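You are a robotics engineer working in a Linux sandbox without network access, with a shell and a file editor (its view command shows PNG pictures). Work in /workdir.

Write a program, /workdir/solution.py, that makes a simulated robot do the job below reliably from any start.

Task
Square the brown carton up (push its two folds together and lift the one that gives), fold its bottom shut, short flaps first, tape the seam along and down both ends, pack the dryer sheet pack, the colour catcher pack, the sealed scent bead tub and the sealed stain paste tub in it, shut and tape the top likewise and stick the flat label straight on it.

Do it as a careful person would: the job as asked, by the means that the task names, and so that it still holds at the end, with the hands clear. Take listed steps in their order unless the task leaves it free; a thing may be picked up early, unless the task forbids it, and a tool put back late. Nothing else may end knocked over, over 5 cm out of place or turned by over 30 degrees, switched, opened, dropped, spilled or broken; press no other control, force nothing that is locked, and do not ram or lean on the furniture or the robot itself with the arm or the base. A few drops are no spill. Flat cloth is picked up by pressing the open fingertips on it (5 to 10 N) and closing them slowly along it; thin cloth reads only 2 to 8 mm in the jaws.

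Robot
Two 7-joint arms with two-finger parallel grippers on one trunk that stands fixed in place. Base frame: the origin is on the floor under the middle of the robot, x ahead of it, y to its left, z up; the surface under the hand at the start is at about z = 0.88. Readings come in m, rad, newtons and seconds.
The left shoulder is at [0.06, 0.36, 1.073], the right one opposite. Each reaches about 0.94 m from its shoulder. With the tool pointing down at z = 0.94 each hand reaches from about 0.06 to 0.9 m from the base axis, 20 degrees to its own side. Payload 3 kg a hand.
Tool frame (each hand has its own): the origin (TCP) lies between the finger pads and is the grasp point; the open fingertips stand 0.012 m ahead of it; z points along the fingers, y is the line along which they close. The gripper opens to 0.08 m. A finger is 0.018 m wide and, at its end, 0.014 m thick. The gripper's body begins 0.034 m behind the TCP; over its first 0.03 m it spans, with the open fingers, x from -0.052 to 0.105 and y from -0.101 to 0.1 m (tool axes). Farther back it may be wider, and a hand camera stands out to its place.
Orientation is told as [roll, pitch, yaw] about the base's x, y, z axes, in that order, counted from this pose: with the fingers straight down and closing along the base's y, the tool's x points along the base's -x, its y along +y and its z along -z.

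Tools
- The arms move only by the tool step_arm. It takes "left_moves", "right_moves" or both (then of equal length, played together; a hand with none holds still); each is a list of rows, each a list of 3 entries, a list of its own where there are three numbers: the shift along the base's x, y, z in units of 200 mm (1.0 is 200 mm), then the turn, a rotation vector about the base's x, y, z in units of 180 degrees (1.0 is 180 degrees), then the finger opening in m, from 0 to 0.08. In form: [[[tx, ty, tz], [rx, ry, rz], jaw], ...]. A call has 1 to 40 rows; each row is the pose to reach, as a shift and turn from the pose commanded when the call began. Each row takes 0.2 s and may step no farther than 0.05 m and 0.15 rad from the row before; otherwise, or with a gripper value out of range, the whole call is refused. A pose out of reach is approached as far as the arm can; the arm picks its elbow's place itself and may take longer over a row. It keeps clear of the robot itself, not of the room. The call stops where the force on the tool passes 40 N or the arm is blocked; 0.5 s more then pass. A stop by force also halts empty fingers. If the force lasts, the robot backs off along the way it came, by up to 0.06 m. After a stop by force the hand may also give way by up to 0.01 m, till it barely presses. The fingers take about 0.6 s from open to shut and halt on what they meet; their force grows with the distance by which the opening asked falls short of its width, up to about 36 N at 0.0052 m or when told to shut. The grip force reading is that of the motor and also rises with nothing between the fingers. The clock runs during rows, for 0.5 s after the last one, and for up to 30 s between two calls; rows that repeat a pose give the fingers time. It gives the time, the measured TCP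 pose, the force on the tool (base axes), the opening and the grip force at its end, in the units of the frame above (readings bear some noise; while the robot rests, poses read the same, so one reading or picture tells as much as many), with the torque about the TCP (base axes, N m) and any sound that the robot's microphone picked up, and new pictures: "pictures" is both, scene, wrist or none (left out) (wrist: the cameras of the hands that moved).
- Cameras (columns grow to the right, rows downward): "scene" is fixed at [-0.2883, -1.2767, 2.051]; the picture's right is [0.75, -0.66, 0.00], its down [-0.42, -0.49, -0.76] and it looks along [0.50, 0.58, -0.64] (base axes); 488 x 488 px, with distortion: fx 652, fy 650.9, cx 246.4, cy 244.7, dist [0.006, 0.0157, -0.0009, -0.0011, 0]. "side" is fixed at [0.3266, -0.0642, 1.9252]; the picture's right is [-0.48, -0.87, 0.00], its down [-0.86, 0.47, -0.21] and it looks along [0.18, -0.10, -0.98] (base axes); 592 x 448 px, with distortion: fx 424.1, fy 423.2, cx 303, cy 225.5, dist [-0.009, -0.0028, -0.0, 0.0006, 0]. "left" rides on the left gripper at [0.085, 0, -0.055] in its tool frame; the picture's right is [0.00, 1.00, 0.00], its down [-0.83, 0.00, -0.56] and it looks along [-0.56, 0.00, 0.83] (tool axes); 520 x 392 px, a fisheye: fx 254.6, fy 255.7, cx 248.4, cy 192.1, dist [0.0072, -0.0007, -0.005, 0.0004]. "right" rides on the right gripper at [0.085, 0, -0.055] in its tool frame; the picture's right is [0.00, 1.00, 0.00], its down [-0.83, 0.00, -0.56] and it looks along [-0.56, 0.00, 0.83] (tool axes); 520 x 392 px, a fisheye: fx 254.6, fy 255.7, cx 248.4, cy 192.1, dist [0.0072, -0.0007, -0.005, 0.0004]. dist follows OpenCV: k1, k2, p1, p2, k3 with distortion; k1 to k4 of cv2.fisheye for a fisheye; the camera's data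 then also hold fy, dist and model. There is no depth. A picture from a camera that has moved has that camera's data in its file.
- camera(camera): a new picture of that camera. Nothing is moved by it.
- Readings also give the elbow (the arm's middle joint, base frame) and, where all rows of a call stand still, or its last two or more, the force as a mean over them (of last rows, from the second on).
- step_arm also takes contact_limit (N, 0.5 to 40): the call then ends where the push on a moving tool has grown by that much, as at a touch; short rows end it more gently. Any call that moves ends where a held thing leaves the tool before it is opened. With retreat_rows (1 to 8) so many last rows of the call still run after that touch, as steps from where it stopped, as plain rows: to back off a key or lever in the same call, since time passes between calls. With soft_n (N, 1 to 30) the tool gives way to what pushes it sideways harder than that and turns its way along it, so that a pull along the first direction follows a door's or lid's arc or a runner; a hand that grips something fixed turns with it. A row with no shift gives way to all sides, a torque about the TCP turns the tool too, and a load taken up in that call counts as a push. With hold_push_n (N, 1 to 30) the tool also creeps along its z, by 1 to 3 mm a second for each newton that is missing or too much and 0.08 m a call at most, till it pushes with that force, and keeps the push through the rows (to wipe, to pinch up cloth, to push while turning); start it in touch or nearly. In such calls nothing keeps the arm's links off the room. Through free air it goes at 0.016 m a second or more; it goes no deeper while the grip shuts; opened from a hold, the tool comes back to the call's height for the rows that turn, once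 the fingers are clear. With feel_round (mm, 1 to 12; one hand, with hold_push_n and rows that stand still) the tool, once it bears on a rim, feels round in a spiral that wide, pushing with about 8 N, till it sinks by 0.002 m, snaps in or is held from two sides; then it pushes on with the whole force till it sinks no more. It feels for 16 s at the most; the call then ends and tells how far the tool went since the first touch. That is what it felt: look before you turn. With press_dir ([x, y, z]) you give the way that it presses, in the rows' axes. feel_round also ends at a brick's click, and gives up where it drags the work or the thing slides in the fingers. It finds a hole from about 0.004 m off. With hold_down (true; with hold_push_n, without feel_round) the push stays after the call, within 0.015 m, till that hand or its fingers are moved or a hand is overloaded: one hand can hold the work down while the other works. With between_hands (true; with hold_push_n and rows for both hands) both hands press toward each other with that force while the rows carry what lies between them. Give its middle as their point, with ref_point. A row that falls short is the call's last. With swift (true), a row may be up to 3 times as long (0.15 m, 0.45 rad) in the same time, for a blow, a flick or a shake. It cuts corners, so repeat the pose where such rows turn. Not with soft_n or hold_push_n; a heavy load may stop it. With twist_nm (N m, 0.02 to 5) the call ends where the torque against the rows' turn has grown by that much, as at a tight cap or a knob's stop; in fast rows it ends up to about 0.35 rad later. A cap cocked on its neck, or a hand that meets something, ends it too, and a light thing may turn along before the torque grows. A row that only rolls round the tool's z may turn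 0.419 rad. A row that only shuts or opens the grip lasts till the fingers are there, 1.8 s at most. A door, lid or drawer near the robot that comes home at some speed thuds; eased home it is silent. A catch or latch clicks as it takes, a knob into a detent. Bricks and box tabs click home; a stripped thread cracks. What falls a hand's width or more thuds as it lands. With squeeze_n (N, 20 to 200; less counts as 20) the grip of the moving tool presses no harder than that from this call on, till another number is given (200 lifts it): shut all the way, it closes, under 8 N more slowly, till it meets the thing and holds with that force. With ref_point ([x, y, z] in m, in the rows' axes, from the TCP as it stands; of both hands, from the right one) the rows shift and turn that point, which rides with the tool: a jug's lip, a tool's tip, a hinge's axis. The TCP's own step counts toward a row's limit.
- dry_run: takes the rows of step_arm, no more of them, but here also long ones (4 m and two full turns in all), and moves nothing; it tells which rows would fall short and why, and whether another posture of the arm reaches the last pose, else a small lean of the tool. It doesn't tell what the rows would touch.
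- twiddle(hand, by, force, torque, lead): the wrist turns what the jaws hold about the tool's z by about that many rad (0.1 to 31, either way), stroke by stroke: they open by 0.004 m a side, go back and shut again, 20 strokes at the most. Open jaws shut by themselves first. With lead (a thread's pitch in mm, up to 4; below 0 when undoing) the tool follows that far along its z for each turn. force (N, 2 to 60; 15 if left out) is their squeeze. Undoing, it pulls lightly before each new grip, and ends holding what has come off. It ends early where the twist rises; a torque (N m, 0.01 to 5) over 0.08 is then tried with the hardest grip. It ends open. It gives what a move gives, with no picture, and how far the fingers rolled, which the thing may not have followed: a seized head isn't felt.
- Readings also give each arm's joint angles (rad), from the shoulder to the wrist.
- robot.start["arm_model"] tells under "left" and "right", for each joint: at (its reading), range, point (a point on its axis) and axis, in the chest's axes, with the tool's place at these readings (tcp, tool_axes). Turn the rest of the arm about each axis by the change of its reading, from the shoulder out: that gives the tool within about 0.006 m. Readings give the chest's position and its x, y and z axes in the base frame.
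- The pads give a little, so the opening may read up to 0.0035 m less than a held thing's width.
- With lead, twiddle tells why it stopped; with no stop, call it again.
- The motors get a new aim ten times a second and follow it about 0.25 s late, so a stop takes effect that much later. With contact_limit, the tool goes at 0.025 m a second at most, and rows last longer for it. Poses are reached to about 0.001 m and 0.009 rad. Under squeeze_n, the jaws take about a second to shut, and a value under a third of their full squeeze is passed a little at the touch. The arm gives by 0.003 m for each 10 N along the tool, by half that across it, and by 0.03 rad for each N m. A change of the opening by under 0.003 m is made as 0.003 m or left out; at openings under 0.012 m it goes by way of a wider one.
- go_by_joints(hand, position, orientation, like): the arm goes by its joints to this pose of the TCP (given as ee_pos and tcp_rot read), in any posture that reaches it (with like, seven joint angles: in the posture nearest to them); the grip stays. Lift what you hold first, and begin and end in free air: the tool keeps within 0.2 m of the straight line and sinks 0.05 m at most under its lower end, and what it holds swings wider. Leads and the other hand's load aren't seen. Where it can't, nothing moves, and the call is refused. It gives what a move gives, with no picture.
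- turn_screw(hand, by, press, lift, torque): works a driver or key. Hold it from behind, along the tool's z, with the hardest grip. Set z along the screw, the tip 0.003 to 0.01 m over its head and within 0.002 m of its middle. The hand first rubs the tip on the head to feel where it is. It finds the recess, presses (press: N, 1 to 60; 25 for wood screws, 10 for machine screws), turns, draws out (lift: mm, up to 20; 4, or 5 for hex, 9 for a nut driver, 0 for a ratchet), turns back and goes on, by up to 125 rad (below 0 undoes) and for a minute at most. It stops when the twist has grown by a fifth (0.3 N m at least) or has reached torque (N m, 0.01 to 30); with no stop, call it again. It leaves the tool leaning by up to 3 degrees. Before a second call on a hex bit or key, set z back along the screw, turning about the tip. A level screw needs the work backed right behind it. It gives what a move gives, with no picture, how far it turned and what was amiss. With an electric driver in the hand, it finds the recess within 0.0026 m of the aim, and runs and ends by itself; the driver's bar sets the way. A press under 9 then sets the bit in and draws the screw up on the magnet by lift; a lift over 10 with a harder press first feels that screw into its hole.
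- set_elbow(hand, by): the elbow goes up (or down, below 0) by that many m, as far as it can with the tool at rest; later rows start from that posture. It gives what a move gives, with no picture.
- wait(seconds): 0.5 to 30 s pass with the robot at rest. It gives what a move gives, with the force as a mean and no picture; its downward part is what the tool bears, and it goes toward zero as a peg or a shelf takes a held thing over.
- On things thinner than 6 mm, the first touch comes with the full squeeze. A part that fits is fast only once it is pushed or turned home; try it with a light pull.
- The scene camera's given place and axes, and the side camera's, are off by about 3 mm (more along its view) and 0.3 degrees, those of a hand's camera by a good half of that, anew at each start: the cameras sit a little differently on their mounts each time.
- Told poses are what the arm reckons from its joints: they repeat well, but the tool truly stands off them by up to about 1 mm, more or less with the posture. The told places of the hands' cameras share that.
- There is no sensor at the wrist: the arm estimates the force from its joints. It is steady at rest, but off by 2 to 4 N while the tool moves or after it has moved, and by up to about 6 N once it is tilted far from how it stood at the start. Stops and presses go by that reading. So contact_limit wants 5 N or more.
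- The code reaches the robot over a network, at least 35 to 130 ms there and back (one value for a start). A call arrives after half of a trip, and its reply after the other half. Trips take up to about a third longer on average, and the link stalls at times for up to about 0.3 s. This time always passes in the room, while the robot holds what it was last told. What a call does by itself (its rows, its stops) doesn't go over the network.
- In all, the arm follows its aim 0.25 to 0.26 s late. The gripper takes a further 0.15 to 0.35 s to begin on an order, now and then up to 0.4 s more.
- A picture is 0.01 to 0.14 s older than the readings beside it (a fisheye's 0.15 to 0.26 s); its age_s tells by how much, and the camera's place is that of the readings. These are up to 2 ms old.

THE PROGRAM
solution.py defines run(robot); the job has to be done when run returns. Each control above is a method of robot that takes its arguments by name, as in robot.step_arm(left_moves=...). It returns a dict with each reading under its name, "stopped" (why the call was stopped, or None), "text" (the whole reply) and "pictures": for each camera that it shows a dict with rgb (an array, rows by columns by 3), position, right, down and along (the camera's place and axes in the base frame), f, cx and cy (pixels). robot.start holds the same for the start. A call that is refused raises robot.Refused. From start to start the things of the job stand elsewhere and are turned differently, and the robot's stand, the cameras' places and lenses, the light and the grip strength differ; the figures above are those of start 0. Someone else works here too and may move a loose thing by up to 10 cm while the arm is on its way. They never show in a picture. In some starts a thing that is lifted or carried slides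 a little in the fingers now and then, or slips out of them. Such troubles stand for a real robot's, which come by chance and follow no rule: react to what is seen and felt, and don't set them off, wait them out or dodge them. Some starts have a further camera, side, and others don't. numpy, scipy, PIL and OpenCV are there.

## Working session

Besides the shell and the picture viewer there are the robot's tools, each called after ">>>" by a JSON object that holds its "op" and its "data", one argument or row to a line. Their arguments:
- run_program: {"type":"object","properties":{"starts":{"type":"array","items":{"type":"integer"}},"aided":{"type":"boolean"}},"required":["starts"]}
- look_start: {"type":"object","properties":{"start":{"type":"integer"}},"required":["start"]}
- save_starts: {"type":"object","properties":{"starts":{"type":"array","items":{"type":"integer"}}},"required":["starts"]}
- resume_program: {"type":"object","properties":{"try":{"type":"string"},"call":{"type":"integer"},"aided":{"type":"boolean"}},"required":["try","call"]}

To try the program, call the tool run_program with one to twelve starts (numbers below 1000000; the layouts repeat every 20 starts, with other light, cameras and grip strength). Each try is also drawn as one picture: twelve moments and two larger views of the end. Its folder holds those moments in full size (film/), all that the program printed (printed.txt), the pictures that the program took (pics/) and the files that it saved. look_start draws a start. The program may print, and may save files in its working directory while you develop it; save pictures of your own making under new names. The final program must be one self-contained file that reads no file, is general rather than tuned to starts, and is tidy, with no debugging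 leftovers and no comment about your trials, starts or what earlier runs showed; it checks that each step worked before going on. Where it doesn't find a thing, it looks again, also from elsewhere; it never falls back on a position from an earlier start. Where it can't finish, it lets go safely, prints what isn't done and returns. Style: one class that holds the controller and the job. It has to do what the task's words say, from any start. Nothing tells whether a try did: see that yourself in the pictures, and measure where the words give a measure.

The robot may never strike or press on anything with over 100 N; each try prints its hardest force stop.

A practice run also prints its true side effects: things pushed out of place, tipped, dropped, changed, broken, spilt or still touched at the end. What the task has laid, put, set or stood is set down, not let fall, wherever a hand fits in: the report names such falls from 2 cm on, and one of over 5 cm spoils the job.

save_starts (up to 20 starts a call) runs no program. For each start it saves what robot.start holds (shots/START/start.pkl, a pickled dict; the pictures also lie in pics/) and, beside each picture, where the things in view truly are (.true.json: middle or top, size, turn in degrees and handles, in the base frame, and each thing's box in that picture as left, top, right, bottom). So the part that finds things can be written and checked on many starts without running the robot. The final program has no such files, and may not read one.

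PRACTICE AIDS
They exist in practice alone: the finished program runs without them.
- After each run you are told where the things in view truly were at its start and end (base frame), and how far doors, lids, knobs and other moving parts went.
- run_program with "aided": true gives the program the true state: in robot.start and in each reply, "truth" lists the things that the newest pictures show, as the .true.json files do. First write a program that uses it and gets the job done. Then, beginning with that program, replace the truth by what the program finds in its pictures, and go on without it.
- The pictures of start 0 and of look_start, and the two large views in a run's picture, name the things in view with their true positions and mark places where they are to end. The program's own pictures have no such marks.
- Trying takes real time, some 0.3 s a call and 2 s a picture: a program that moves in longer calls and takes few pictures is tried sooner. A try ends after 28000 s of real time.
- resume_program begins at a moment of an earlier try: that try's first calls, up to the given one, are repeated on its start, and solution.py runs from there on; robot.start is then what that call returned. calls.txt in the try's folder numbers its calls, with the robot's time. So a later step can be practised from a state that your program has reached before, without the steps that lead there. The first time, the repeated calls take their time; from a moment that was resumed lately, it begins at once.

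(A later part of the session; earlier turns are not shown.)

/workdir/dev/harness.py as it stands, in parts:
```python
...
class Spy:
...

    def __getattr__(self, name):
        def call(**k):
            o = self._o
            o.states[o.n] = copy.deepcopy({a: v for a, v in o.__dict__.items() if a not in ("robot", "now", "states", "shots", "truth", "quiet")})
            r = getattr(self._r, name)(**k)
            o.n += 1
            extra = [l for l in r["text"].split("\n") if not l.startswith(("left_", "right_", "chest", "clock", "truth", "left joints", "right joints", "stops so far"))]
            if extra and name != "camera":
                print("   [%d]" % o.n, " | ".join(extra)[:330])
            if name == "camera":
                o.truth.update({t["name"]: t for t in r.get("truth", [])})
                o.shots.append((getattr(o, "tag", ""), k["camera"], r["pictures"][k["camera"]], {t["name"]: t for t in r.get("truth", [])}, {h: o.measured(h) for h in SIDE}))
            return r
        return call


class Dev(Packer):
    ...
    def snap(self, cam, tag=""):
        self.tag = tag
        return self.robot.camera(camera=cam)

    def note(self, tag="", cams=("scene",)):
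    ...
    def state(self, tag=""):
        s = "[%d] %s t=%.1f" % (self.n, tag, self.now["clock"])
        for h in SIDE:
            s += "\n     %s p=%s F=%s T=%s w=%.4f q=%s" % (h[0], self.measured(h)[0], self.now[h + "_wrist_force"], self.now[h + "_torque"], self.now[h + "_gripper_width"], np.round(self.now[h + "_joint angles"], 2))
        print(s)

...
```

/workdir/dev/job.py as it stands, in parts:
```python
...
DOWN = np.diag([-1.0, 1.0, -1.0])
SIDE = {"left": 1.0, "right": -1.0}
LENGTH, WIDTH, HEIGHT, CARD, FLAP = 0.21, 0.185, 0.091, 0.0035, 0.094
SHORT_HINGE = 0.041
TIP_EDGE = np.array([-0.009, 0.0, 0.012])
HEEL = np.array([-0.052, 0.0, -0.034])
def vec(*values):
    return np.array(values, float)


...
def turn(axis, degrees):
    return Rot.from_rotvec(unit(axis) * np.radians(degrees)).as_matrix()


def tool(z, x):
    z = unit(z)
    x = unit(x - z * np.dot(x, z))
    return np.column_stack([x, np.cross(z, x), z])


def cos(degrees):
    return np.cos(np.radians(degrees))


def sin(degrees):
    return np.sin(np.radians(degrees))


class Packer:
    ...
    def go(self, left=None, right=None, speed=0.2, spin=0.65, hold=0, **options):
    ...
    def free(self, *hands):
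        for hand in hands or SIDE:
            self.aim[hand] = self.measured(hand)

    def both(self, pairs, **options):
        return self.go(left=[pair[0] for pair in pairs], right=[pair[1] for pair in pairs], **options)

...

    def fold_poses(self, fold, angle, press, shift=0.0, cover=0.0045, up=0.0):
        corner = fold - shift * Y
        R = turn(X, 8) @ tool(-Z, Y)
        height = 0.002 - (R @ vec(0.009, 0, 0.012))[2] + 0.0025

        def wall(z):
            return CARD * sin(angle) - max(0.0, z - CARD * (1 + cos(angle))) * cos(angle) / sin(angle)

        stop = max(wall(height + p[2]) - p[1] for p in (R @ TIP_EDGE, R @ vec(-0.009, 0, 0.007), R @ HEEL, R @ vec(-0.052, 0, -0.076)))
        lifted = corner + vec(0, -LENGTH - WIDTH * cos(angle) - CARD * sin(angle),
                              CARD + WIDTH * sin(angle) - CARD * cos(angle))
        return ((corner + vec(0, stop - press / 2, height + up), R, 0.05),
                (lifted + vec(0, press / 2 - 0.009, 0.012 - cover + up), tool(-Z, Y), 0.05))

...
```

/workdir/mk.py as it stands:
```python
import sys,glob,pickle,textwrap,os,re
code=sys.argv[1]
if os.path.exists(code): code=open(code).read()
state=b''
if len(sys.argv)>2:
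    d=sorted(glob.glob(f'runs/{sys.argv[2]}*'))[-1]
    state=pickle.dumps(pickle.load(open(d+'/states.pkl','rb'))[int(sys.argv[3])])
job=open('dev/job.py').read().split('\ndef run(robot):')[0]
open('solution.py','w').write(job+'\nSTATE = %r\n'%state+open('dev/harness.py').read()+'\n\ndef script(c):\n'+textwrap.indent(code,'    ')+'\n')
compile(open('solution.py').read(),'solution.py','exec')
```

>>> {"op": "resume_program", "data": {
  "try": "024_start11",
  "call": 28,
  "aided": true
}}

```text
start 11: the program ran to its end; ended at 135 s after 32 calls; force stops 5, the hardest at 55 N; side effects: welcome right bottom is still touched; picture: runs/025_start11/film.png
truly, at the start (base frame, m): brown carton middle [0.553, -0.233, 0.882], turned -89.0 degrees; dryer sheet pack middle [0.52, 0.075, 0.917], turned -90.0 degrees; brown carton inside top [0.513, -0.234, 0.976], turned -89.0 degrees; colour catcher pack middle [0.52, -0.035, 0.915], turned -90.0 degrees; sealed scent bead tub middle [0.44, 0.075, 0.916], turned -90.0 degrees; sealed stain paste tub middle [0.44, -0.035, 0.912], turned -90.0 degrees; flat label middle [0.64, 0.02, 0.967], turned -90.0 degrees; label feeder middle [0.666, 0.02, 0.929], turned -90.0 degrees; supplies work board middle [0.565, 0.02, 0.886], turned -90.0 degrees; brown carton back bottom flap middle [0.464, -0.42, 0.892], turned to 0.0 degrees (shut 90.0, open 0.0); brown carton back wall middle [0.557, -0.418, 0.892], turned to 178.0 degrees (shut 90.0, open 0.0); brown carton right bottom flap middle [0.469, -0.433, 0.885], turned to -0.0 degrees (shut 90.0, open 0.0); brown carton right wall middle [0.557, -0.431, 0.885], turned to 2.0 degrees (shut 90.0, open 0.0); brown carton back top flap middle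 [0.65, -0.416, 0.892], turned to 0.0 degrees (shut 90.0, open 0.0); brown carton right top flap middle [0.646, -0.429, 0.885], turned to -0.0 degrees (shut 90.0, open 0.0); brown carton front bottom flap middle [0.46, -0.235, 0.882], turned to 0.0 degrees (shut 90.0, open 0.0)
truly, at the end (base frame, m): brown carton middle [0.526, -0.328, 0.978], turned -87.0 degrees; dryer sheet pack middle [0.52, 0.075, 0.917], turned -90.0 degrees; colour catcher pack middle [0.52, -0.035, 0.915], turned -90.0 degrees; sealed scent bead tub middle [0.44, 0.075, 0.916], turned -90.0 degrees; sealed stain paste tub middle [0.44, -0.035, 0.912], turned -90.0 degrees; flat label middle [0.64, 0.02, 0.967], turned -90.0 degrees; brown carton right wall middle [0.523, -0.279, 1.075], turned to 115.4 degrees (shut 90.0, open 0.0); brown carton right bottom flap middle [0.435, -0.284, 1.074], turned to 1.6 degrees (shut 90.0, open 0.0); brown carton right top flap middle [0.612, -0.274, 1.075], turned to 0.1 degrees (shut 90.0, open 0.0); brown carton front bottom flap middle [0.434, -0.334, 0.978], turned to -0.5 degrees (shut 90.0, open 0.0); brown carton front top flap middle [0.619, -0.323, 0.978], turned to 0.2 degrees (shut 90.0, open 0.0); brown carton back wall middle [0.515, -0.14, 0.979], turned to 64.6 degrees (shut 90.0, open 0.0); brown carton back bottom flap middle [0.423, -0.145, 0.979], turned to 0.0 degrees (shut 90.0, open 0.0); brown carton back top flap middle [0.608, -0.136, 0.979], turned to 1.7 degrees (shut 90.0, open 0.0); brown carton left wall middle [0.518, -0.189, 0.882], turned to 115.4 degrees (shut 90.0, open 0.0); brown carton left bottom flap middle [0.43, -0.194, 0.882], turned to 0.1 degrees (shut 90.0, open 0.0)
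truly, parts that move: brown carton back bottom flap turns from 90 (shut) to 0 (open) degrees: 0 at the start, 0 to 0 on the way, 0 at the end; brown carton back wall turns from 90 (shut) to 0 (open) degrees: 178 at the start, 45 to 178 on the way, 64.6 at the end; brown carton right bottom flap turns from 90 (shut) to 0 (open) degrees: -0 at the start, -0 to 1.6 on the way, 1.6 at the end; brown carton right wall turns from 90 (shut) to 0 (open) degrees: 2 at the start, 2 to 135 on the way, 115.4 at the end; brown carton back top flap turns from 90 (shut) to 0 (open) degrees: 0 at the start, 0 to 1.8 on the way, 1.7 at the end; brown carton right top flap turns from 90 (shut) to 0 (open) degrees: -0 at the start, -0 to 0.1 on the way, 0.1 at the end; brown carton front bottom flap turns from 90 (shut) to 0 (open) degrees: 0 at the start, -0.5 to 0.5 on the way, -0.5 at the end; brown carton left wall turns from 90 (shut) to 0 (open) degrees: 86.4 at the start, 70.7 to 135 on the way, 115.4 at the end
[30] at 136 [0.505, -0.307, 0.882] -90.0 0 a=135.0  F [0. 1. 0.] [ 2. -6. 13.] err [ 0 -1  0] [ 1 -2  6]
[33] free [0.504, -0.315, 0.882] -90.0 0 a=71.3  F [0. 1. 1.] [-3. -1. -0.] err [ 0 -1  0] [0 0 0]
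[36] at 140 None None None a=135.0  F [-0.  1.  0.] [ -3. -14.  32.] err [-1 -1  0] [ 2 -5 15]
[39] free [0.505, -0.326, 0.882] -89.0 0 a=85.6  F [-0.  1.  0.] [ 0. -0. -1.] err [ 0 -1  0] [0 0 0]
   [41] stopped in row 29 (right hand): the force on the tool passed its limit at 53 N (the readings are from after the stop); the commanded pose is now the measured one
[42] at 144 None None None a=135.0  F [-1.  1.  1.] [ 0. -2.  2.] err [ 0 -1  0] [0 0 0]
   [43] stopped in row 4 (right hand): the force on the tool passed its limit at 54 N (the readings are from after the stop); the commanded pose is now the measured one
[46] free [0.505, -0.349, 0.882] -86.0 0 a=92.5  F [-2. -0.  1.] [-1. -0. -1.] err [ 0 -1  0] [ 0  0 -1]
   [48] stopped in row 28 (right hand): the force on the tool passed its limit at 49 N (the readings are from after the stop); the commanded pose is now the measured one
[49] at 148 [0.512, -0.358, 0.882] -86.0 0 a=135.0  F [-1.  0.  1.] [ 0. -1.  0.] err [ 0 -1  0] [0 0 0]
   [50] stopped in row 4 (right hand): the force on the tool passed its limit at 55 N (the readings are from after the stop); the commanded pose is now the measured one
[53] free [0.514, -0.393, 0.882] -79.0 0 a=94.7  F [-2.  0.  0.] [ 0. -1. -1.] err [ 0 -1  0] [ 0 -1 -1]
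[56] at 152 [0.531, -0.426, 0.957] -83.0 45 a=135.0  F [-2. -0.  1.] [-1. -1. -0.] err [ 0 -1  0] [-1 -1 -1]
[59] free [0.527, -0.395, 0.979] -83.0 66 a=113.6  F [-2. -1.  1.] [-0. -2.  1.] err [ 0 -1  0] [ 0 -1 -1]
   [60] stopped in row 22 (right hand): the force on the tool passed its limit at 44 N (the readings are from after the stop); the commanded pose is now the measured one
```

```bash
cd /workdir && cat > /tmp/s.py <<'EOF'
y0 = -0.411
def Q(a, up=0.0):
    y = y0 - WIDTH * cos(a)
    return (vec(0.504, y + 0.012, 0.88 + 2 * CARD + WIDTH * sin(a) + 0.012 + up), turn(X, 10) @ tool(-Z, Y))
for top, dwell in ((132, 20), (132, 0), (132, 0), (132, 20)):
    c.go(right=[Q(a, -0.003) for a in range(90, top + 1, 3)], speed=0.06)
    if dwell: c.now = c.robot.wait(seconds=dwell)
    c.note("at %d" % top)
    c.go(right=[Q(a, -0.003) for a in range(top, 89, -3)], speed=0.06)
    c.note("back")
    c.go(right=Q(90, 0.01), speed=0.02, hold=5)
    c.note("free")
    a = 180 - c.truth["brown carton back wall"]["now"]
    y0 = c.truth["brown carton"]["centre"][1] - 0.105
    c.go(right=[Q(a, 0.01), Q(a, -0.003)], speed=0.02)
EOF
python3 mk.py /tmp/s.py 024 28
```

```text
(no output)
```

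>>> {"op": "resume_program", "data": {
  "try": "024_start11",
  "call": 28,
  "aided": true
}}

```text
start 11: the program ran to its end; ended at 126 s after 30 calls; force stops 0; side effects: welcome back is still touched; welcome back bottom is still touched; picture: runs/026_start11/film.png
truly, at the start (base frame, m): brown carton middle [0.553, -0.233, 0.882], turned -89.0 degrees; dryer sheet pack middle [0.52, 0.075, 0.917], turned -90.0 degrees; brown carton inside top [0.513, -0.234, 0.976], turned -89.0 degrees; colour catcher pack middle [0.52, -0.035, 0.915], turned -90.0 degrees; sealed scent bead tub middle [0.44, 0.075, 0.916], turned -90.0 degrees; sealed stain paste tub middle [0.44, -0.035, 0.912], turned -90.0 degrees; flat label middle [0.64, 0.02, 0.967], turned -90.0 degrees; label feeder middle [0.666, 0.02, 0.929], turned -90.0 degrees; supplies work board middle [0.565, 0.02, 0.886], turned -90.0 degrees; brown carton back bottom flap middle [0.464, -0.42, 0.892], turned to 0.0 degrees (shut 90.0, open 0.0); brown carton back wall middle [0.557, -0.418, 0.892], turned to 178.0 degrees (shut 90.0, open 0.0); brown carton right bottom flap middle [0.469, -0.433, 0.885], turned to -0.0 degrees (shut 90.0, open 0.0); brown carton right wall middle [0.557, -0.431, 0.885], turned to 2.0 degrees (shut 90.0, open 0.0); brown carton back top flap middle [0.65, -0.416, 0.892], turned to 0.0 degrees (shut 90.0, open 0.0); brown carton right top flap middle [0.646, -0.429, 0.885], turned to -0.0 degrees (shut 90.0, open 0.0); brown carton front bottom flap middle [0.46, -0.235, 0.882], turned to 0.0 degrees (shut 90.0, open 0.0)
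truly, at the end (base frame, m): brown carton middle [0.508, -0.357, 0.882], turned -87.0 degrees; dryer sheet pack middle [0.52, 0.075, 0.917], turned -90.0 degrees; colour catcher pack middle [0.52, -0.035, 0.915], turned -90.0 degrees; sealed scent bead tub middle [0.44, 0.075, 0.916], turned -90.0 degrees; sealed stain paste tub middle [0.44, -0.035, 0.912], turned -90.0 degrees; flat label middle [0.64, 0.02, 0.967], turned -90.0 degrees; brown carton back wall middle [0.507, -0.347, 1.07], turned to 86.8 degrees (shut 90.0, open 0.0); brown carton right wall middle [0.513, -0.458, 0.976], turned to 93.2 degrees (shut 90.0, open 0.0); brown carton back bottom flap middle [0.415, -0.351, 1.07], turned to 0.0 degrees (shut 90.0, open 0.0); brown carton right bottom flap middle [0.425, -0.463, 0.976], turned to -0.0 degrees (shut 90.0, open 0.0); brown carton back top flap middle [0.6, -0.342, 1.07], turned to 0.0 degrees (shut 90.0, open 0.0); brown carton right top flap middle [0.602, -0.454, 0.976], turned to -0.0 degrees (shut 90.0, open 0.0); brown carton left wall middle [0.502, -0.245, 0.976], turned to 93.2 degrees (shut 90.0, open 0.0); brown carton front bottom flap middle [0.416, -0.362, 0.882], turned to 0.5 degrees (shut 90.0, open 0.0); brown carton left bottom flap middle [0.414, -0.25, 0.976], turned to 0.0 degrees (shut 90.0, open 0.0); brown carton front top flap middle [0.6, -0.352, 0.882], turned to 0.2 degrees (shut 90.0, open 0.0)
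truly, parts that move: brown carton back bottom flap turns from 90 (shut) to 0 (open) degrees: 0 at the start, 0 to 0 on the way, 0 at the end; brown carton back wall turns from 90 (shut) to 0 (open) degrees: 178 at the start, 45.8 to 178 on the way, 86.8 at the end; brown carton right bottom flap turns from 90 (shut) to 0 (open) degrees: -0 at the start, -0 to -0 on the way, -0 at the end; brown carton right wall turns from 90 (shut) to 0 (open) degrees: 2 at the start, 2 to 134.2 on the way, 93.2 at the end; brown carton back top flap turns from 90 (shut) to 0 (open) degrees: 0 at the start, 0 to 0 on the way, 0 at the end; brown carton right top flap turns from 90 (shut) to 0 (open) degrees: -0 at the start, -0 to -0 on the way, -0 at the end; brown carton front bottom flap turns from 90 (shut) to 0 (open) degrees: 0 at the start, 0 to 0.5 on the way, 0.5 at the end; brown carton left wall turns from 90 (shut) to 0 (open) degrees: 86.4 at the start, 86.2 to 134.2 on the way, 93.2 at the end
[31] at 132 None None None a=134.1  F [-0.  0.  1.] [-1. -1.  1.] err [ 0 -1  0] [0 0 0]
[33] back [0.504, -0.318, 0.882] -89.0 0 a=92.7  F [-0.  1.  1.] [2. 2. 9.] err [ 0 -1  0] [1 0 4]
[35] free [0.504, -0.318, 0.882] -89.0 0 a=92.6  F [-0.  1.  1.] [-1. -3. -1.] err [ 0 -1  0] [ 0  0 -1]
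[38] at 132 None None None a=134.2  F [-0.  1.  1.] [-0. -2.  1.] err [ 0 -1  0] [0 0 0]
[40] back [0.504, -0.329, 0.882] -88.0 0 a=92.6  F [-1.  0.  1.] [1. 0. 9.] err [ 0 -1  0] [1 0 5]
[42] free [0.504, -0.329, 0.882] -89.0 0 a=92.5  F [-1.  1.  1.] [ 0. -2. -2.] err [ 0 -1  0] [0 0 0]
[45] at 132 None None None a=134.1  F [-1.  0.  1.] [ 1. -2. -0.] err [ 0 -1  0] [0 0 0]
[47] back [0.505, -0.342, 0.882] -88.0 0 a=93.3  F [-1.  0.  1.] [2. 1. 7.] err [ 0 -1  0] [1 0 5]
[49] free [0.505, -0.343, 0.882] -88.0 0 a=92.8  F [-1.  0.  1.] [-1.  0. -0.] err [ 0 -1  0] [0 0 0]
[53] at 132 [0.509, -0.35, 0.882] -88.0 0 a=134.2  F [-0. -0.  1.] [ 1. -0.  2.] err [ 0 -1  0] [0 0 0]
[55] back [0.508, -0.357, 0.882] -87.0 0 a=93.2  F [-1. -0.  1.] [ 3. -1. 10.] err [ 0 -1  0] [1 0 5]
[57] free [0.508, -0.357, 0.882] -87.0 0 a=93.2  F [-1. -0.  1.] [-2. -2. -1.] err [ 0 -1  0] [0 0 0]
```

```bash
cd /workdir
python3 - <<'EOF'
import pickle,numpy as np
np.set_printoptions(precision=3,suppress=True,linewidth=160)
s=pickle.load(open('/workdir/shots/11/start.pkl','rb'))
m=s['arm_model']
print(m.keys())
for h in ('left','right'):
    print(h,{k:v for k,v in m[h].items() if k!='joints'})
    for j in m[h]['joints']: print('  ',j)
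print([k for k in s.keys()])
EOF
```

```text
dict_keys(['left', 'right'])
left {'at': [0.46565, -0.02897, 0.10297, 1.80537, 0.00332, 1.36537, 0.56828], 'range': [[-2.86234, 2.86234], [-1.72788, 1.72788], [-2.86234, 2.86234], [0.10472, 3.03687], [-2.86234, 2.86234], [-0.57596, 3.12414], [-3.64774, 2.07694]], 'point': [[0.06, 0.36, 0.0], [0.06, 0.36, 0.0], [0.0518, 0.3641, 0.3159], [0.1213, 0.3197, 0.3182], [0.4523, 0.1082, 0.3206], [0.4523, 0.1082, 0.3206], [0.5264, 0.0609, 0.2136]], 'axis': [[0.0, 0.0, -1.0], [0.449, 0.8936, 0.0], [0.0259, -0.013, -0.9996], [0.5384, 0.8427, 0.003], [-0.8252, 0.5266, 0.2043], [0.5379, 0.843, -0.0002], [0.0003, 0.0001, 1.0]], 'slides': [False, False, False, False, False, False, False], 'tcp': [0.5264, 0.0609, 0.1136], 'tool_axes': [[-1.0, -0.0004, 0.0003], [-0.0004, 1.0, -0.0001], [-0.0003, -0.0001, -1.0]]}Traceback (most recent call last):
  File "<stdin>", line 8, in <module>
KeyError: 'joints'
```

```bash
cd /workdir && cat > kin.py <<'EOF'
import pickle,numpy as np
from scipy.spatial.transform import Rotation as Rot
M=pickle.load(open('/workdir/shots/11/start.pkl','rb'))['arm_model']
CH=np.array([0,0,1.0731])
def fk(h,q):
    m=M[h]; R=np.eye(3); t=np.zeros(3); P=[];A=[]
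    for i in range(7):
        a=np.array(m['axis'][i]); a/=np.linalg.norm(a); p=np.array(m['point'][i])
        P.append(R@p+t+CH); A.append(R@a)
        Ri=Rot.from_rotvec(a*(q[i]-m['at'][i])).as_matrix()
        t=R@(p-Ri@p)+t; R=R@Ri
    return R@np.array(m['tcp'])+t+CH, R@np.array(m['tool_axes']).T, np.array(P), np.array(A)
def ik(h,p,R,q,iters=150,center=0.05):
    lo,hi=np.array(M[h]['range']).T; q=np.array(q,float)
    for k in range(iters):
        p0,R0,P,A=fk(h,q)
        e=np.r_[p-p0,0.3*Rot.from_matrix(R@R0.T).as_rotvec()]
        J=np.vstack([np.cross(A,p0-P).T,0.3*A.T])
        Jp=J.T@np.linalg.inv(J@J.T+1e-4*np.eye(6))
        z=(2*q-lo-hi)/(hi-lo)
        dq=Jp@e+(np.eye(7)-Jp@J)@(-center*z**5*6)*(k<iters-15)
        dq*=min(1,0.2/(np.abs(dq).max()+1e-9))
        q=np.clip(q+dq,lo,hi)
    p0,R0,P,A=fk(h,q)
    return q,np.linalg.norm(p-p0)+0.3*np.linalg.norm(Rot.from_matrix(R@R0.T).as_rotvec()),np.minimum(q-lo,hi-q).min(),P
EOF
python3 - <<'EOF'
s=open('/workdir/dev/job.py').read()
i=s.index("    def fold_poses(")
s=s[:i]+'''    def fold_poses(self, fold, angle, press, shift=0.0, tilt=-8.0, cover=0.0045, lean=0.0, up=0.0):
        corner = fold - shift * Y
        R = turn(X, -tilt) @ tool(-Z, Y)
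        height = 0.002 + 0.012 * cos(tilt) + 0.009 * abs(sin(tilt))

        def wall(z):
            return CARD * sin(angle) - max(0.0, z - CARD * (1 + cos(angle))) * cos(angle) / sin(angle)

        stop = max(wall(height + p[2]) - p[1] for p in (R @ TIP_EDGE, R @ vec(-0.009, 0, 0.007), R @ HEEL))
        edge = corner + vec(0, -LENGTH - WIDTH * cos(angle) - CARD * sin(angle),
                            CARD + WIDTH * sin(angle) - CARD * cos(angle))
        slope = min(lean, 90 - angle)
        tip = edge + cover * vec(0, sin(slope), -cos(slope))
        R2 = turn(X, lean) @ tool(-Z, Y)
        return ((corner + vec(0, stop - press / 2, height + up), R, 0.05),
                (tip - R2 @ vec(0.009, 0, 0.012) + vec(0, press / 2, up), R2, 0.05))

    def square_up(self):
        middle, along = self.find_flat()
        fold = middle + (LENGTH + WIDTH) / 2 * Y

        def arc(*steps, **options):
            self.both([self.fold_poses(fold, *step) for step in steps], **options)
            self.note("arc %s" % (steps[-1],))

        arc((2, -0.016, 0, -8, 0.0045, 0, 0.1), (2, -0.016, 0, -8, 0.0045, 0, 0.02))
        arc((2, -0.016), (2, 0.016), (7, 0.017, 0.002), (14, 0.016, 0.006), speed=0.03)
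        arc((20, 0.009, 0.03), (28, 0.007, 0.08), (36, 0.006, 0.125), (40, 0.005, 0.13, 8), speed=0.06)
        arc((50, 0.004, 0.13, 20), (60, 0.004, 0.13, 24), (68, 0.003, 0.13, 24, 0.0045, 8), speed=0.06)
        arc((76, 0.001, 0.13, 24, 0.006, 14), (82, 0.0, 0.13, 24, 0.015, 14), (88, 0.0, 0.13, 24, 0.035, 8), speed=0.05)
        self.go(right=(None,), hold=8, hold_push_n=12)
        self.note("pinned")
        self.state()
        corner = fold - 0.13 * Y

        def on_top(hand, angle, up):
            along = 0.04 if hand == "left" else LENGTH - 0.015
            return (corner + vec(0, -along - WIDTH * cos(angle), 2 * CARD + WIDTH * sin(angle) + 0.013 + up),
                    turn(X, -12 * SIDE[hand]) @ tool(-Z, Y))

        p = self.aim["left"][0]
        self.go(left=[(p + vec(0, 0.01, 0.03),), (p + vec(0, 0.015, 0.23),), on_top("left", 88, 0.025)])
        self.go(left=on_top("left", 88, -0.005), speed=0.03)
        self.note("on top")
        p = self.aim["right"][0]
        self.go(right=[(p + vec(0, -0.008, 0.015),), (p + vec(0, -0.008, 0.07),)], speed=0.1)
        self.free("right")
        self.go(right=[on_top("right", 88, 0.015), on_top("right", 88, -0.005)], speed=0.04)
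        p = self.aim["left"][0]
        self.go(left=[(p + 0.03 * Z,), (p + vec(0, 0.17, 0.06),)])
        self.go(right=[on_top("right", a, -0.004) for a in range(90, 131, 4)], speed=0.06)
        self.note("over")
        self.now = self.robot.wait(seconds=25)
        self.note("overbent")
        self.go(right=[on_top("right", a, -0.004) for a in range(128, 87, -4)], speed=0.06)
        self.go(right=on_top("right", 88, 0.03), speed=0.04)
        self.note("square")

    # ---- turning the carton over

    def squeeze_poses(self, axis, roll, tilt, gap):
        R = turn(Y, roll) @ turn(X, -tilt) @ tool(Y, Z)
        right = axis - (LENGTH / 2 + CARD + gap + 0.009 * abs(sin(tilt))) * Y - R @ vec(0, 0, 0.012)
        pivot = turn(Z, 12) @ turn(X, 24) @ tool(-Y, Z)
        left = axis + (LENGTH / 2 + CARD + gap) * Y - pivot @ vec(0.009, 0.014 * np.sign(-pivot[1, 1]), 0.012)
        return (left, pivot, 0.0), (right, R, 0.07)

    def roll_over(self, centre, half, grip, goal, rolls, tilts):
        """half: half sizes (x, z) at the start; grip: axis from the centre."""
        def squeeze(k, gap, up):
            angle = k * (rolls[1] - rolls[0])
            c = centre + k * (goal - centre)
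            c[2] = self.table + up + half[0] * abs(sin(angle)) + half[1] * abs(cos(angle))
            return self.squeeze_poses(c + turn(Y, angle) @ grip, rolls[0] + angle, tilts[0] + k * (tilts[1] - tilts[0]), gap)

        self.both([squeeze(0, 0.04, 0.12), squeeze(0, 0.03, 0)])
        self.note("beside")
        self.both([squeeze(0, -0.005, 0)], speed=0.03, hold=2)
        self.note("squeezed")
        self.both([squeeze(0, -0.005, 0.012)], speed=0.04)
        self.both([squeeze(k, -0.005, 0.012) for k in np.linspace(0, 1, 19)[1:]], speed=0.12, spin=0.5)
        self.note("turned")
        self.both([squeeze(1, -0.005, 0.0), squeeze(1, 0.01, 0.0)], speed=0.03)
        self.both([squeeze(1, 0.03, 0.03)])
        self.note("down")

    def stand_up(self):
        centre = self.find_lying()
        self.go(right=(centre + vec(-0.02, -0.2, 0.2), DOWN), left=(centre + vec(-0.02, 0.22, 0.2), DOWN))
        self.roll_over(centre, (HEIGHT / 2 + FLAP, WIDTH / 2 + CARD), 0.028 * Z, self.spot, (-90, 0), (0, 0))
        self.centre = vec(*self.spot[:2], self.table + HEIGHT / 2 + FLAP)

    # ---- short flaps

    def flap_pose(self, hand, angle, tilt=0.0, away=0.0):
        s = SIDE[hand]
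        lever = 0.034
        point = vec(0, s * (LENGTH / 2 + CARD / 2 - lever * sin(angle) + CARD / 2 * cos(angle) + away),
                    SHORT_HINGE + lever * cos(angle) + CARD / 2 * sin(angle))
        R = turn(X, s * tilt) @ tool(-s * Y, Z)
        return self.centre + point - R @ TIP_EDGE, R, 0.07

    def fold_short(self):
        self.both([[self.flap_pose(h, 0, 0, 0.03) for h in SIDE]])
        for angles in ((0, 15, 30), (45, 60), (70, 80, 90), (97, 104)):
            self.both([[self.flap_pose(h, a, 15 * a / 104) for h in SIDE] for a in angles], speed=0.03)
            self.note("short %d" % angles[-1])
        self.now = self.robot.wait(seconds=25)
        self.note("dwelt")
        self.both([[self.flap_pose(h, a, 15, away) for h in SIDE] for a, away in ((80, 0), (60, 0), (30, 0), (10, 0.04))], speed=0.05)
        self.note("released")
'''
open('/workdir/dev/job.py','w').write(s)
h=open('/workdir/dev/harness.py').read()
h=h.replace("    def __getattr__(self, name):\n        if name.startswith","""    def true_lying(self):
        self.snap("scene")
        b = self.truth["brown carton"]
        return vec(*b["centre"][:2], 0.88 + WIDTH / 2 + CARD)

    def __getattr__(self, name):
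        if name.startswith""")
open('/workdir/dev/harness.py','w').write(h)
EOF
python3 mk.py "c.drag_flat(); c.square_up(); c.stand_up(); c.fold_short(); c.state(); c.snap('left'); c.snap('right')"
```

```text
(no output)
```

>>> {"op": "run_program", "data": {
  "starts": [11],
  "aided": true
}}

```text
start 11: the program ran to its end; ended at 132 s after 58 calls; force stops 0; side effects: none; picture: runs/027_start11/film.png
truly, at the start (base frame, m): brown carton middle [0.553, -0.233, 0.882], turned -89.0 degrees; dryer sheet pack middle [0.52, 0.075, 0.917], turned -90.0 degrees; brown carton inside top [0.513, -0.234, 0.976], turned -89.0 degrees; colour catcher pack middle [0.52, -0.035, 0.915], turned -90.0 degrees; sealed scent bead tub middle [0.44, 0.075, 0.916], turned -90.0 degrees; sealed stain paste tub middle [0.44, -0.035, 0.912], turned -90.0 degrees; flat label middle [0.64, 0.02, 0.967], turned -90.0 degrees; label feeder middle [0.666, 0.02, 0.929], turned -90.0 degrees; supplies work board middle [0.565, 0.02, 0.886], turned -90.0 degrees; brown carton back bottom flap middle [0.464, -0.42, 0.892], turned to 0.0 degrees (shut 90.0, open 0.0); brown carton back wall middle [0.557, -0.418, 0.892], turned to 178.0 degrees (shut 90.0, open 0.0); brown carton right bottom flap middle [0.469, -0.433, 0.885], turned to -0.0 degrees (shut 90.0, open 0.0); brown carton right wall middle [0.557, -0.431, 0.885], turned to 2.0 degrees (shut 90.0, open 0.0); brown carton back top flap middle [0.65, -0.416, 0.892], turned to 0.0 degrees (shut 90.0, open 0.0); brown carton right top flap middle [0.646, -0.429, 0.885], turned to -0.0 degrees (shut 90.0, open 0.0); brown carton front bottom flap middle [0.46, -0.235, 0.882], turned to 0.0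 degrees (shut 90.0, open 0.0)
truly, at the end (base frame, m): brown carton middle [0.402, -0.32, 1.019], turned -88.0 degrees; dryer sheet pack middle [0.52, 0.075, 0.917], turned -90.0 degrees; brown carton inside top [0.497, -0.317, 1.059], turned -88.0 degrees; colour catcher pack middle [0.52, -0.035, 0.915], turned -90.0 degrees; sealed scent bead tub middle [0.44, 0.075, 0.916], turned -90.0 degrees; sealed stain paste tub middle [0.44, -0.035, 0.912], turned -90.0 degrees; flat label middle [0.64, 0.02, 0.967], turned -90.0 degrees; brown carton left bottom flap middle [0.494, -0.253, 1.085], turned to 59.5 degrees (shut 90.0, open 0.0); brown carton right bottom flap middle [0.5, -0.386, 1.084], turned to 60.3 degrees (shut 90.0, open 0.0); brown carton left wall middle [0.494, -0.213, 1.019], turned to 88.0 degrees (shut 90.0, open 0.0); brown carton right wall middle [0.5, -0.427, 1.019], turned to 88.0 degrees (shut 90.0, open 0.0); brown carton back bottom flap middle [0.591, -0.32, 1.112], turned to 0.0 degrees (shut 90.0, open 0.0); brown carton front bottom flap middle [0.402, -0.32, 1.112], turned to 0.1 degrees (shut 90.0, open 0.0); brown carton left top flap middle [0.494, -0.213, 0.93], turned to -0.0 degrees (shut 90.0, open 0.0); brown carton right top flap middle [0.5, -0.427, 0.93], turned to -0.0 degrees (shut 90.0, open 0.0); brown carton back wall middle [0.591, -0.32, 1.019], turned to 92.0 degrees (shut 90.0, open 0.0)
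truly, parts that move: brown carton back bottom flap turns from 90 (shut) to 0 (open) degrees: 0 at the start, 0 to 0 on the way, 0 at the end; brown carton back wall turns from 90 (shut) to 0 (open) degrees: 178 at the start, 47.8 to 178 on the way, 92 at the end; brown carton right bottom flap turns from 90 (shut) to 0 (open) degrees: -0 at the start, -0 to 100.8 on the way, 60.3 at the end; brown carton right wall turns from 90 (shut) to 0 (open) degrees: 2 at the start, 2 to 132.2 on the way, 88 at the end; brown carton back top flap turns from 90 (shut) to 0 (open) degrees: 0 at the start, 0 to 0 on the way, 0 at the end; brown carton right top flap turns from 90 (shut) to 0 (open) degrees: -0 at the start, -0 to -0 on the way, -0 at the end; brown carton front bottom flap turns from 90 (shut) to 0 (open) degrees: 0 at the start, 0 to 0.1 on the way, 0.1 at the end; brown carton left wall turns from 90 (shut) to 0 (open) degrees: 2 at the start, 2 to 132.2 on the way, 88 at the end
 0.883] -90.0 1 a=39.7  F [-1.  6. -1.] [-0. -6.  2.] err [ 0  2 -1] [ 0 -2  1]
[14] arc (68, 0.003, 0.13, 24, 0.0045, 8) [0.502, -0.357, 0.886] -90.0 2 a=70.6  F [ 0.  2. -1.] [-1. -3. -1.] err [0 0 0] [0 0 0]
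[16] arc (88, 0.0, 0.13, 24, 0.035, 8) [0.502, -0.342, 0.882] -90.0 0 a=82.6  F [-2.  2.  3.] [ 1. -4.  1.] err [0 1 1] [0 0 1]
[18] pinned [0.502, -0.343, 0.882] -90.0 0 a=82.8  F [-2.  2.  3.] [-2. -6.  9.] err [0 1 2] [0 0 0]
[18]  t=26.2
     l p=[ 0.5023 -0.2157  0.8982] F=[-1.2, 2.0, 2.6] T=[-0.11, -0.09, 0.15] w=0.0499 q=[ 0.5   0.67  0.43  1.76  0.06  0.44 -0.81]
     r p=[ 0.502  -0.4813  1.0429] F=[-2.1, -5.8, 9.8] T=[0.37, 0.04, 0.15] w=0.0504 q=[-0.29 -0.21 -0.03  2.37  0.15  1.03  1.18]
[21] on top [0.502, -0.343, 0.882] -90.0 0 a=82.8  F [-2.  2.  8.] [-1. -5. 10.] err [-1  1  5] [0 0 0]
[26] over [0.503, -0.365, 0.882] -90.0 0 a=132.2  F [-0. -0.  1.] [ 1. -0. -1.] err [0 0 0] [1 0 0]
[28] overbent [0.503, -0.365, 0.882] -90.0 0 a=132.2  F [-0. -0.  1.] [ 1. -0. -1.] err [0 0 0] [1 0 0]
[31] square [0.503, -0.369, 0.882] -89.0 0 a=86.9  F [-0. -0.  1.] [-2. -2. -0.] err [0 0 0] [1 0 1]
[35] beside [0.503, -0.369, 0.882] -89.0 0 a=86.7  F [-2. -1. -2.] [0. 0. 1.] err [0 0 0] [0 0 1]
[37] squeezed [0.504, -0.368, 0.882] -90.0 0 a=90.0  F [-3.  7. -0.] [  1. -11.   0.] err [1 5 0] [ 0 -4  1]
[40] turned [0.403, -0.318, 1.032] -89.0 90 a=88.3  F [-1.  7. -0.] [ 2. -9. -1.] err [1 4 0] [ 1 -4  1]
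[43] down [0.402, -0.319, 1.019] -88.0 90 a=87.9  F [-1. -1. -0.] [-1. -0.  1.] err [0 0 0] [1 0 0]
[46] short 30 [0.403, -0.32, 1.019] -88.0 90 a=88.0 lB=24 rB=22 F [-1.  8.  4.] [ -1. -11.   4.] err [1 4 1] [ 1 -4  1]
[48] short 60 [0.402, -0.32, 1.019] -88.0 90 a=88.0 lB=54 rB=55 F [-2.  5.  7.] [ 1. -5.  6.] err [1 2 3] [ 1 -2  2]
[50] short 90 [0.402, -0.32, 1.019] -88.0 90 a=88.0 lB=85 rB=86 F [-1. -1.  6.] [-1. -1.  5.] err [0 0 3] [1 0 2]
[52] short 104 [0.402, -0.32, 1.019] -88.0 90 a=88.0 lB=98 rB=100 F [-2. -4.  8.] [0. 1. 5.] err [0 0 3] [1 0 2]
[54] dwelt [0.402, -0.32, 1.019] -88.0 90 a=88.0 lB=100 rB=101 F [-2. -3.  7.] [0. 1. 4.] err [ 0 -1  3] [1 0 2]
[56] released [0.402, -0.32, 1.019] -88.0 90 a=88.0 lB=60 rB=60 F [-2. -4. -1.] [-0. -2.  0.] err [0 0 0] [1 0 0]
[56]  t=131.7
     l p=[ 0.5001 -0.1681  1.1057] F=[-1.7, -4.3, -1.2] T=[-0.2, 0.11, 0.32] w=0.0697 q=[0.33 0.22 0.45 2.   1.76 0.75 0.93]
     r p=[ 0.5005 -0.4719  1.1065] F=[-0.2, -1.5, 0.1] T=[-0.08, 0.03, -0.31] w=0.0700 q=[-0.18  0.14 -0.5   2.06  0.98  1.96  0.72]
```

```bash
cd /workdir
python3 - <<'EOF'
import sys; sys.path.insert(0,'dev')
from kin import *
from job import *
np.set_printoptions(precision=2,suppress=True,linewidth=160)
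grip=vec(-0.192,0.034,0)
for dx,dy in ((-0.1,0.05),(-0.1,0.15),(-0.05,0),(0,0.2),(0.067,0.154)):
  for top in (1.068,0.978):
    q=[0,0,0,2.4,0,2.0,-2.5]
    out=[]
    for y,z,psi in ((-0.125,-0.06,-45),(-0.125,0,-20),(0,0.014,0),(0.11,0.014,20),(0.125,-0.06,70)):
        Gm=turn(X,-psi)@np.column_stack([-Z,-Y,-X])
        p=vec(0.58+dx,-0.32+dy+y,top+z)+Gm@grip
        q,e,m,P=ik('right',p,Gm@DOWN,q)
        out.append("%.3f/%.2f"%(e,m))
        if y in(0,0.125): out.append(str(q))
    print(dx,dy,top,*out)
EOF
```

```text
-0.1 0.05 1.068 0.087/0.00 0.066/0.00 0.057/0.00 [-0.48 -0.8   0.48  2.94 -0.2  -0.58 -2.65] 0.000/0.21 0.000/0.66 [-0.63 -0.82  1.42  2.37 -1.71  0.48 -1.69]
-0.1 0.05 0.978 0.102/0.00 0.192/0.00 0.198/0.00 [-0.79 -0.74  0.87  3.04 -0.07 -0.58 -2.56] 0.000/0.07 0.000/0.67 [-0.78 -0.94  1.66  2.37 -1.71  0.51 -1.47]
-0.1 0.15 1.068 0.237/0.00 0.141/0.00 0.000/0.06 [-0.61 -1.02  0.83  2.86 -0.15 -0.52 -2.33] 0.000/0.51 0.000/0.85 [-0.79 -0.88  1.62  2.13 -1.38  0.51 -1.94]
-0.1 0.15 0.978 0.281/0.00 0.267/0.00 0.085/0.00 [-0.8  -1.08  1.16  2.97  0.02 -0.58 -2.21] 0.000/0.34 0.000/0.73 [-0.89 -1.    1.78  2.12 -1.39  0.53 -1.75]
-0.05 0 1.068 0.045/0.00 0.046/0.00 0.106/0.00 [-0.43 -0.52  0.31  2.82 -0.21 -0.58 -2.83] 0.000/0.04 0.000/0.19 [-0.92 -1.54  1.46  2.57 -0.2  -0.35 -2.69]
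-0.05 0 0.978 0.056/0.00 0.135/0.00 0.278/0.00 [-0.69 -0.39  0.63  2.97 -0.11 -0.58 -2.87] 0.074/0.00 0.000/0.06 [-0.92 -1.67  1.72  2.56  0.16 -0.34 -2.77]
0 0.2 1.068 0.391/0.00 0.175/0.00 0.000/0.05 [-1.01 -0.92  1.16  2.54 -0.08 -0.53 -2.25] 0.000/0.47 0.000/0.72 [-1.19 -1.01  1.76  1.78 -1.24  0.41 -2.05]
0 0.2 0.978 0.558/0.00 0.341/0.00 0.305/0.00 [ 1.04  0.04 -0.32  2.56  0.8  -0.58 -3.52] 0.000/0.35 0.000/0.98 [ 1.64  0.75 -0.81  1.76 -1.68  0.81 -1.83]
0.067 0.154 1.068 0.277/0.00 0.164/0.00 0.148/0.00 [ 0.55 -0.   -0.05  2.3   0.69 -0.58 -3.63] 0.000/0.31 0.000/1.00 [ 1.66  0.73 -1.07  1.71 -1.69  0.57 -1.89]
0.067 0.154 0.978 0.332/0.00 0.301/0.00 0.286/0.00 [ 2.86 -0.16 -2.34  2.45  0.58 -0.58 -3.55] 0.558/0.00 1.147/0.00 [ 2.86 -0.75 -2.6   2.18  1.17 -0.58 -3.65]
```

```bash
cd /workdir && cat > /tmp/k.py <<'EOF'
import sys; sys.path.insert(0,'dev'); sys.path.insert(0,'.')
from kin import *
from job import *
np.set_printoptions(precision=2,suppress=True,linewidth=160)
grip=vec(-0.192,0.034,0)
for yaw,gt in ((0,0),(0,25),(25,0),(45,0)):
 print('yaw',yaw,'griptilt',gt)
 for dx,dy in ((-0.1,0.05),(-0.1,0.15),(-0.05,0),(0,0.2),(0.067,0.154)):
  out=[]
  for top in (1.068,0.978):
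    q=[0.3,0.3,-0.8,2.3,1.6,1.0,0.7]
    for y,z,psi in ((-0.125,-0.06,-45),(-0.125,0,-20),(0,0.014,0),(0.11,0.014,20),(0.125,-0.06,70)):
        Gm=turn(Z,yaw)@turn(X,-psi)@np.column_stack([-Z,-Y,-X])
        p=vec(0.58+dx,-0.32+dy,top+z)+turn(Z,yaw)@(y*Y)+Gm@grip
        q,e,m,P=ik('right',p,Gm@turn(Y,-gt)@DOWN,q,iters=80)
        out.append("%.2f"%m if e<0.002 else "E%.2f"%e)
        if y in(0,0.125) and top<1: out.append(str(q))
    out.append('|')
  print(dx,dy,*out)
EOF
python3 /tmp/k.py
```

```text
yaw 0 griptilt 0
-0.1 0.05 0.31 0.35 0.34 0.47 0.29 | 0.27 0.22 0.06 [-0.73 -1.25  1.02  2.8   2.8   0.46  1.27] 0.24 0.16 [-0.88 -1.57  1.88  2.11  2.19 -0.29  1.48] |
-0.1 0.15 0.15 0.28 0.31 0.29 E0.01 | 0.12 0.03 0.07 [-0.72 -1.38  1.24  2.63  2.79  0.24  1.54] 0.38 E0.01 [-1.11 -1.41  1.96  1.65  2.32 -0.58  1.12] |
-0.05 0 0.51 0.53 0.33 0.38 0.11 | 0.41 0.41 0.06 [-0.93 -1.04  0.98  2.72  2.8   0.62  1.1 ] 0.13 E0.02 [-0.94 -1.73  1.77  2.13  2.55 -0.07  1.23] |
0 0.2 E0.04 0.12 0.26 0.24 E0.07 | E0.04 E0.10 0.04 [-1.06 -1.36  1.37  2.29  2.82  0.23  1.6 ] 0.36 E0.08 [-1.54 -1.49  1.99  1.    2.47 -0.58  0.82] |
0.067 0.154 E0.00 0.11 0.21 0.40 E0.01 | E0.02 E0.06 0.00 [-1.29 -1.32  1.4   2.2   2.86  0.37  1.54] 0.32 E0.01 [-1.63 -1.46  2.03  1.1   2.25 -0.58  1.01] |
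yaw 0 griptilt 25
-0.1 0.05 0.26 0.11 E0.07 E0.16 E0.17 | 0.34 0.30 0.42 [-0.11 -0.67  0.49  2.59  2.21 -0.15  1.32] 0.07 E0.15 [-1.2  -1.27  1.97  1.61  2.69 -0.58  0.7 ] |
-0.1 0.15 0.37 0.20 0.04 E0.37 E0.40 | 0.28 0.34 0.32 [-0.28 -0.63  0.87  2.45  2.32 -0.26  1.44] E0.04 E0.37 [-1.45 -1.32  2.16  0.97  2.65 -0.58  0.6 ] |
-0.05 0 0.28 0.20 E0.01 E0.11 E0.13 | 0.53 0.49 0.52 [-0.25 -0.55  0.44  2.51  2.13 -0.03  1.27] 0.20 E0.07 [-1.27 -1.27  1.95  1.72  2.61 -0.58  0.78] |
0 0.2 0.58 0.36 0.05 E0.20 E0.37 | 0.48 0.54 0.32 [-0.88 -0.47  1.38  2.11  2.29 -0.25  1.47] E0.09 E0.37 [-1.93 -1.26  2.86  0.72  1.65 -0.58  0.7 ] |
0.067 0.154 0.62 0.31 0.03 E0.17 E0.43 | 0.63 0.60 0.40 [-1.22 -0.39  1.58  2.01  2.22 -0.18  1.42] E0.04 E0.31 [-2.05 -1.26  2.85  0.72  1.65 -0.58  0.71] |
yaw 25 griptilt 0
-0.1 0.05 0.62 0.61 0.39 0.37 0.03 | 0.59 0.49 0.24 [ 0.07 -0.74  0.    2.79  2.45  0.6   0.6 ] 0.10 E0.06 [-0.24 -1.73  1.86  2.58  2.86  0.17  0.96] |
-0.1 0.15 0.55 0.57 0.39 0.36 0.05 | 0.46 0.45 0.13 [-0.41 -0.88  0.76  2.75  2.73  0.67  0.92] 0.09 E0.03 [-0.44 -1.73  1.76  2.25  2.81  0.01  0.98] |
-0.05 0 0.52 0.77 0.52 0.38 E0.00 | 0.69 0.68 0.37 [ 0.1  -0.56 -0.18  2.66  2.3   0.68  0.61] 0.14 E0.12 [-0.31 -1.73  1.89  2.69  2.86  0.38  0.87] |
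0 0.2 0.50 0.52 0.27 0.28 0.03 | 0.43 0.40 0.04 [-0.84 -0.7   1.14  2.43  2.83  0.69  0.88] 0.03 E0.04 [-0.8  -1.73  1.65  1.97  2.86  0.07  0.86] |
0.067 0.154 0.61 0.65 0.30 0.23 0.00 | 0.59 0.53 0.13 [-0.87 -0.27  1.07  2.26  2.74  0.66  0.57] E0.00 E0.05 [-0.91 -1.73  1.62  2.03  2.86  0.26  0.79] |
yaw 45 griptilt 0
-0.1 0.05 0.45 0.71 0.42 0.24 E0.01 | 0.62 0.74 0.29 [ 0.29 -0.66 -0.35  2.74  1.91  0.82  0.8 ] 0.07 E0.16 [ 0.42 -1.73  2.26  3.    2.86  0.37  1.06] |
-0.1 0.15 0.52 0.74 0.49 0.36 E0.00 | 0.70 0.66 0.35 [ 0.46 -0.59 -0.2   2.69  2.27  0.67  0.62] 0.15 E0.12 [ 0.09 -1.73  1.92  2.71  2.86  0.36  0.9 ] |
-0.05 0 0.39 0.66 0.55 0.28 E0.10 | 0.54 0.85 0.44 [-0.25 -0.41 -0.01  2.6   1.89  1.15  0.88] 0.14 E0.15 [ 1.28 -0.97 -1.05  3.04  2.86  0.81 -1.84] |
0 0.2 0.51 0.76 0.65 0.34 E0.03 | 0.70 0.85 0.49 [-0.26 -0.26  0.52  2.4   2.38  0.84  0.72] 0.10 E0.13 [-0.38 -1.73  1.74  2.51  2.86  0.57  0.59] |
0.067 0.154 0.41 0.71 0.75 0.44 E0.08 | 0.57 0.94 0.62 [-0.76 -0.1   0.89  2.23  2.24  0.89  0.77] 0.25 E0.14 [-0.21 -0.04  1.03  2.64  2.86  1.04 -1.21] |
```

```bash
cd /workdir && cat >> dev/job.py <<'EOF'

    # ---- long flaps

    def long_pose(self, hand, side, angle, up=0.0, out=0.0):
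        """side: +1 far flap, -1 near flap."""
        s = SIDE[hand]
        lever, jaw = 0.078, 0.03
        point = vec(side * (WIDTH / 2 + CARD / 2 - lever * sin(angle) + CARD / 2 * cos(angle)), s * (LENGTH / 2 - 0.02 + out),
                    HEIGHT / 2 + lever * cos(angle) + CARD / 2 * sin(angle) + up)
        R = turn(X, s * 30) @ tool(-s * Y, Z)
        return self.centre + point - R @ TIP_EDGE - side * jaw / 2 * X, R, jaw

    def fold_long(self):
        R = turn(Y, 28) @ DOWN

        def on_short(height, jaw, y):
            return self.centre + vec(-0.062, y, SHORT_HINGE + CARD / 2 + height) - R @ TIP_EDGE, R, jaw

        p = self.aim["left"][0]
        self.go(left=[(p + vec(0, 0, 0.14),), (p + vec(0, -0.04, 0.16), DOWN), on_short(0.12, 0.08, 0.01)],
                right=[(self.aim["right"][0] + 0.03 * Z,), self.long_pose("right", 1, -8, 0.0, 0.05)])
        self.note("above")
        self.go(left=[on_short(0.05, 0.08, 0.01), on_short(0.03, 0.07, 0.012), on_short(-0.006, 0.07, 0.015)], speed=0.04)
        self.note("short down")
        self.go(right=self.long_pose("right", 1, -8), speed=0.05)
        for angles in ((0, 10, 20), (30, 40, 50), (60, 70, 80)):
            self.go(right=[self.long_pose("right", 1, a) for a in angles], speed=0.05)
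            self.note("far %d" % angles[-1])
        self.go(left=[on_short(0.14, 0.07, 0.015)], speed=0.1)
        self.go(left=[self.long_pose("left", -1, -8, 0.08, 0.04), self.long_pose("left", -1, -8, 0.0, 0.04), self.long_pose("left", -1, -8)],
                right=self.long_pose("right", 1, 91))
        self.note("left at near")
        for angles in ((0, 10, 20, 30, 40), (50, 60, 70, 80, 90, 94)):
            self.go(left=[self.long_pose("left", -1, a) for a in angles], speed=0.05)
            self.note("near %d" % angles[-1])
        self.go(right=[self.long_pose("right", 1, 90, 0.02), self.long_pose("right", 1, 90, 0.06, 0.08)])
        self.note("held")
EOF
python3 mk.py "c.fold_long(); c.state(); c.snap('left'); c.snap('right')" 027 56
```

```text
(no output)
```

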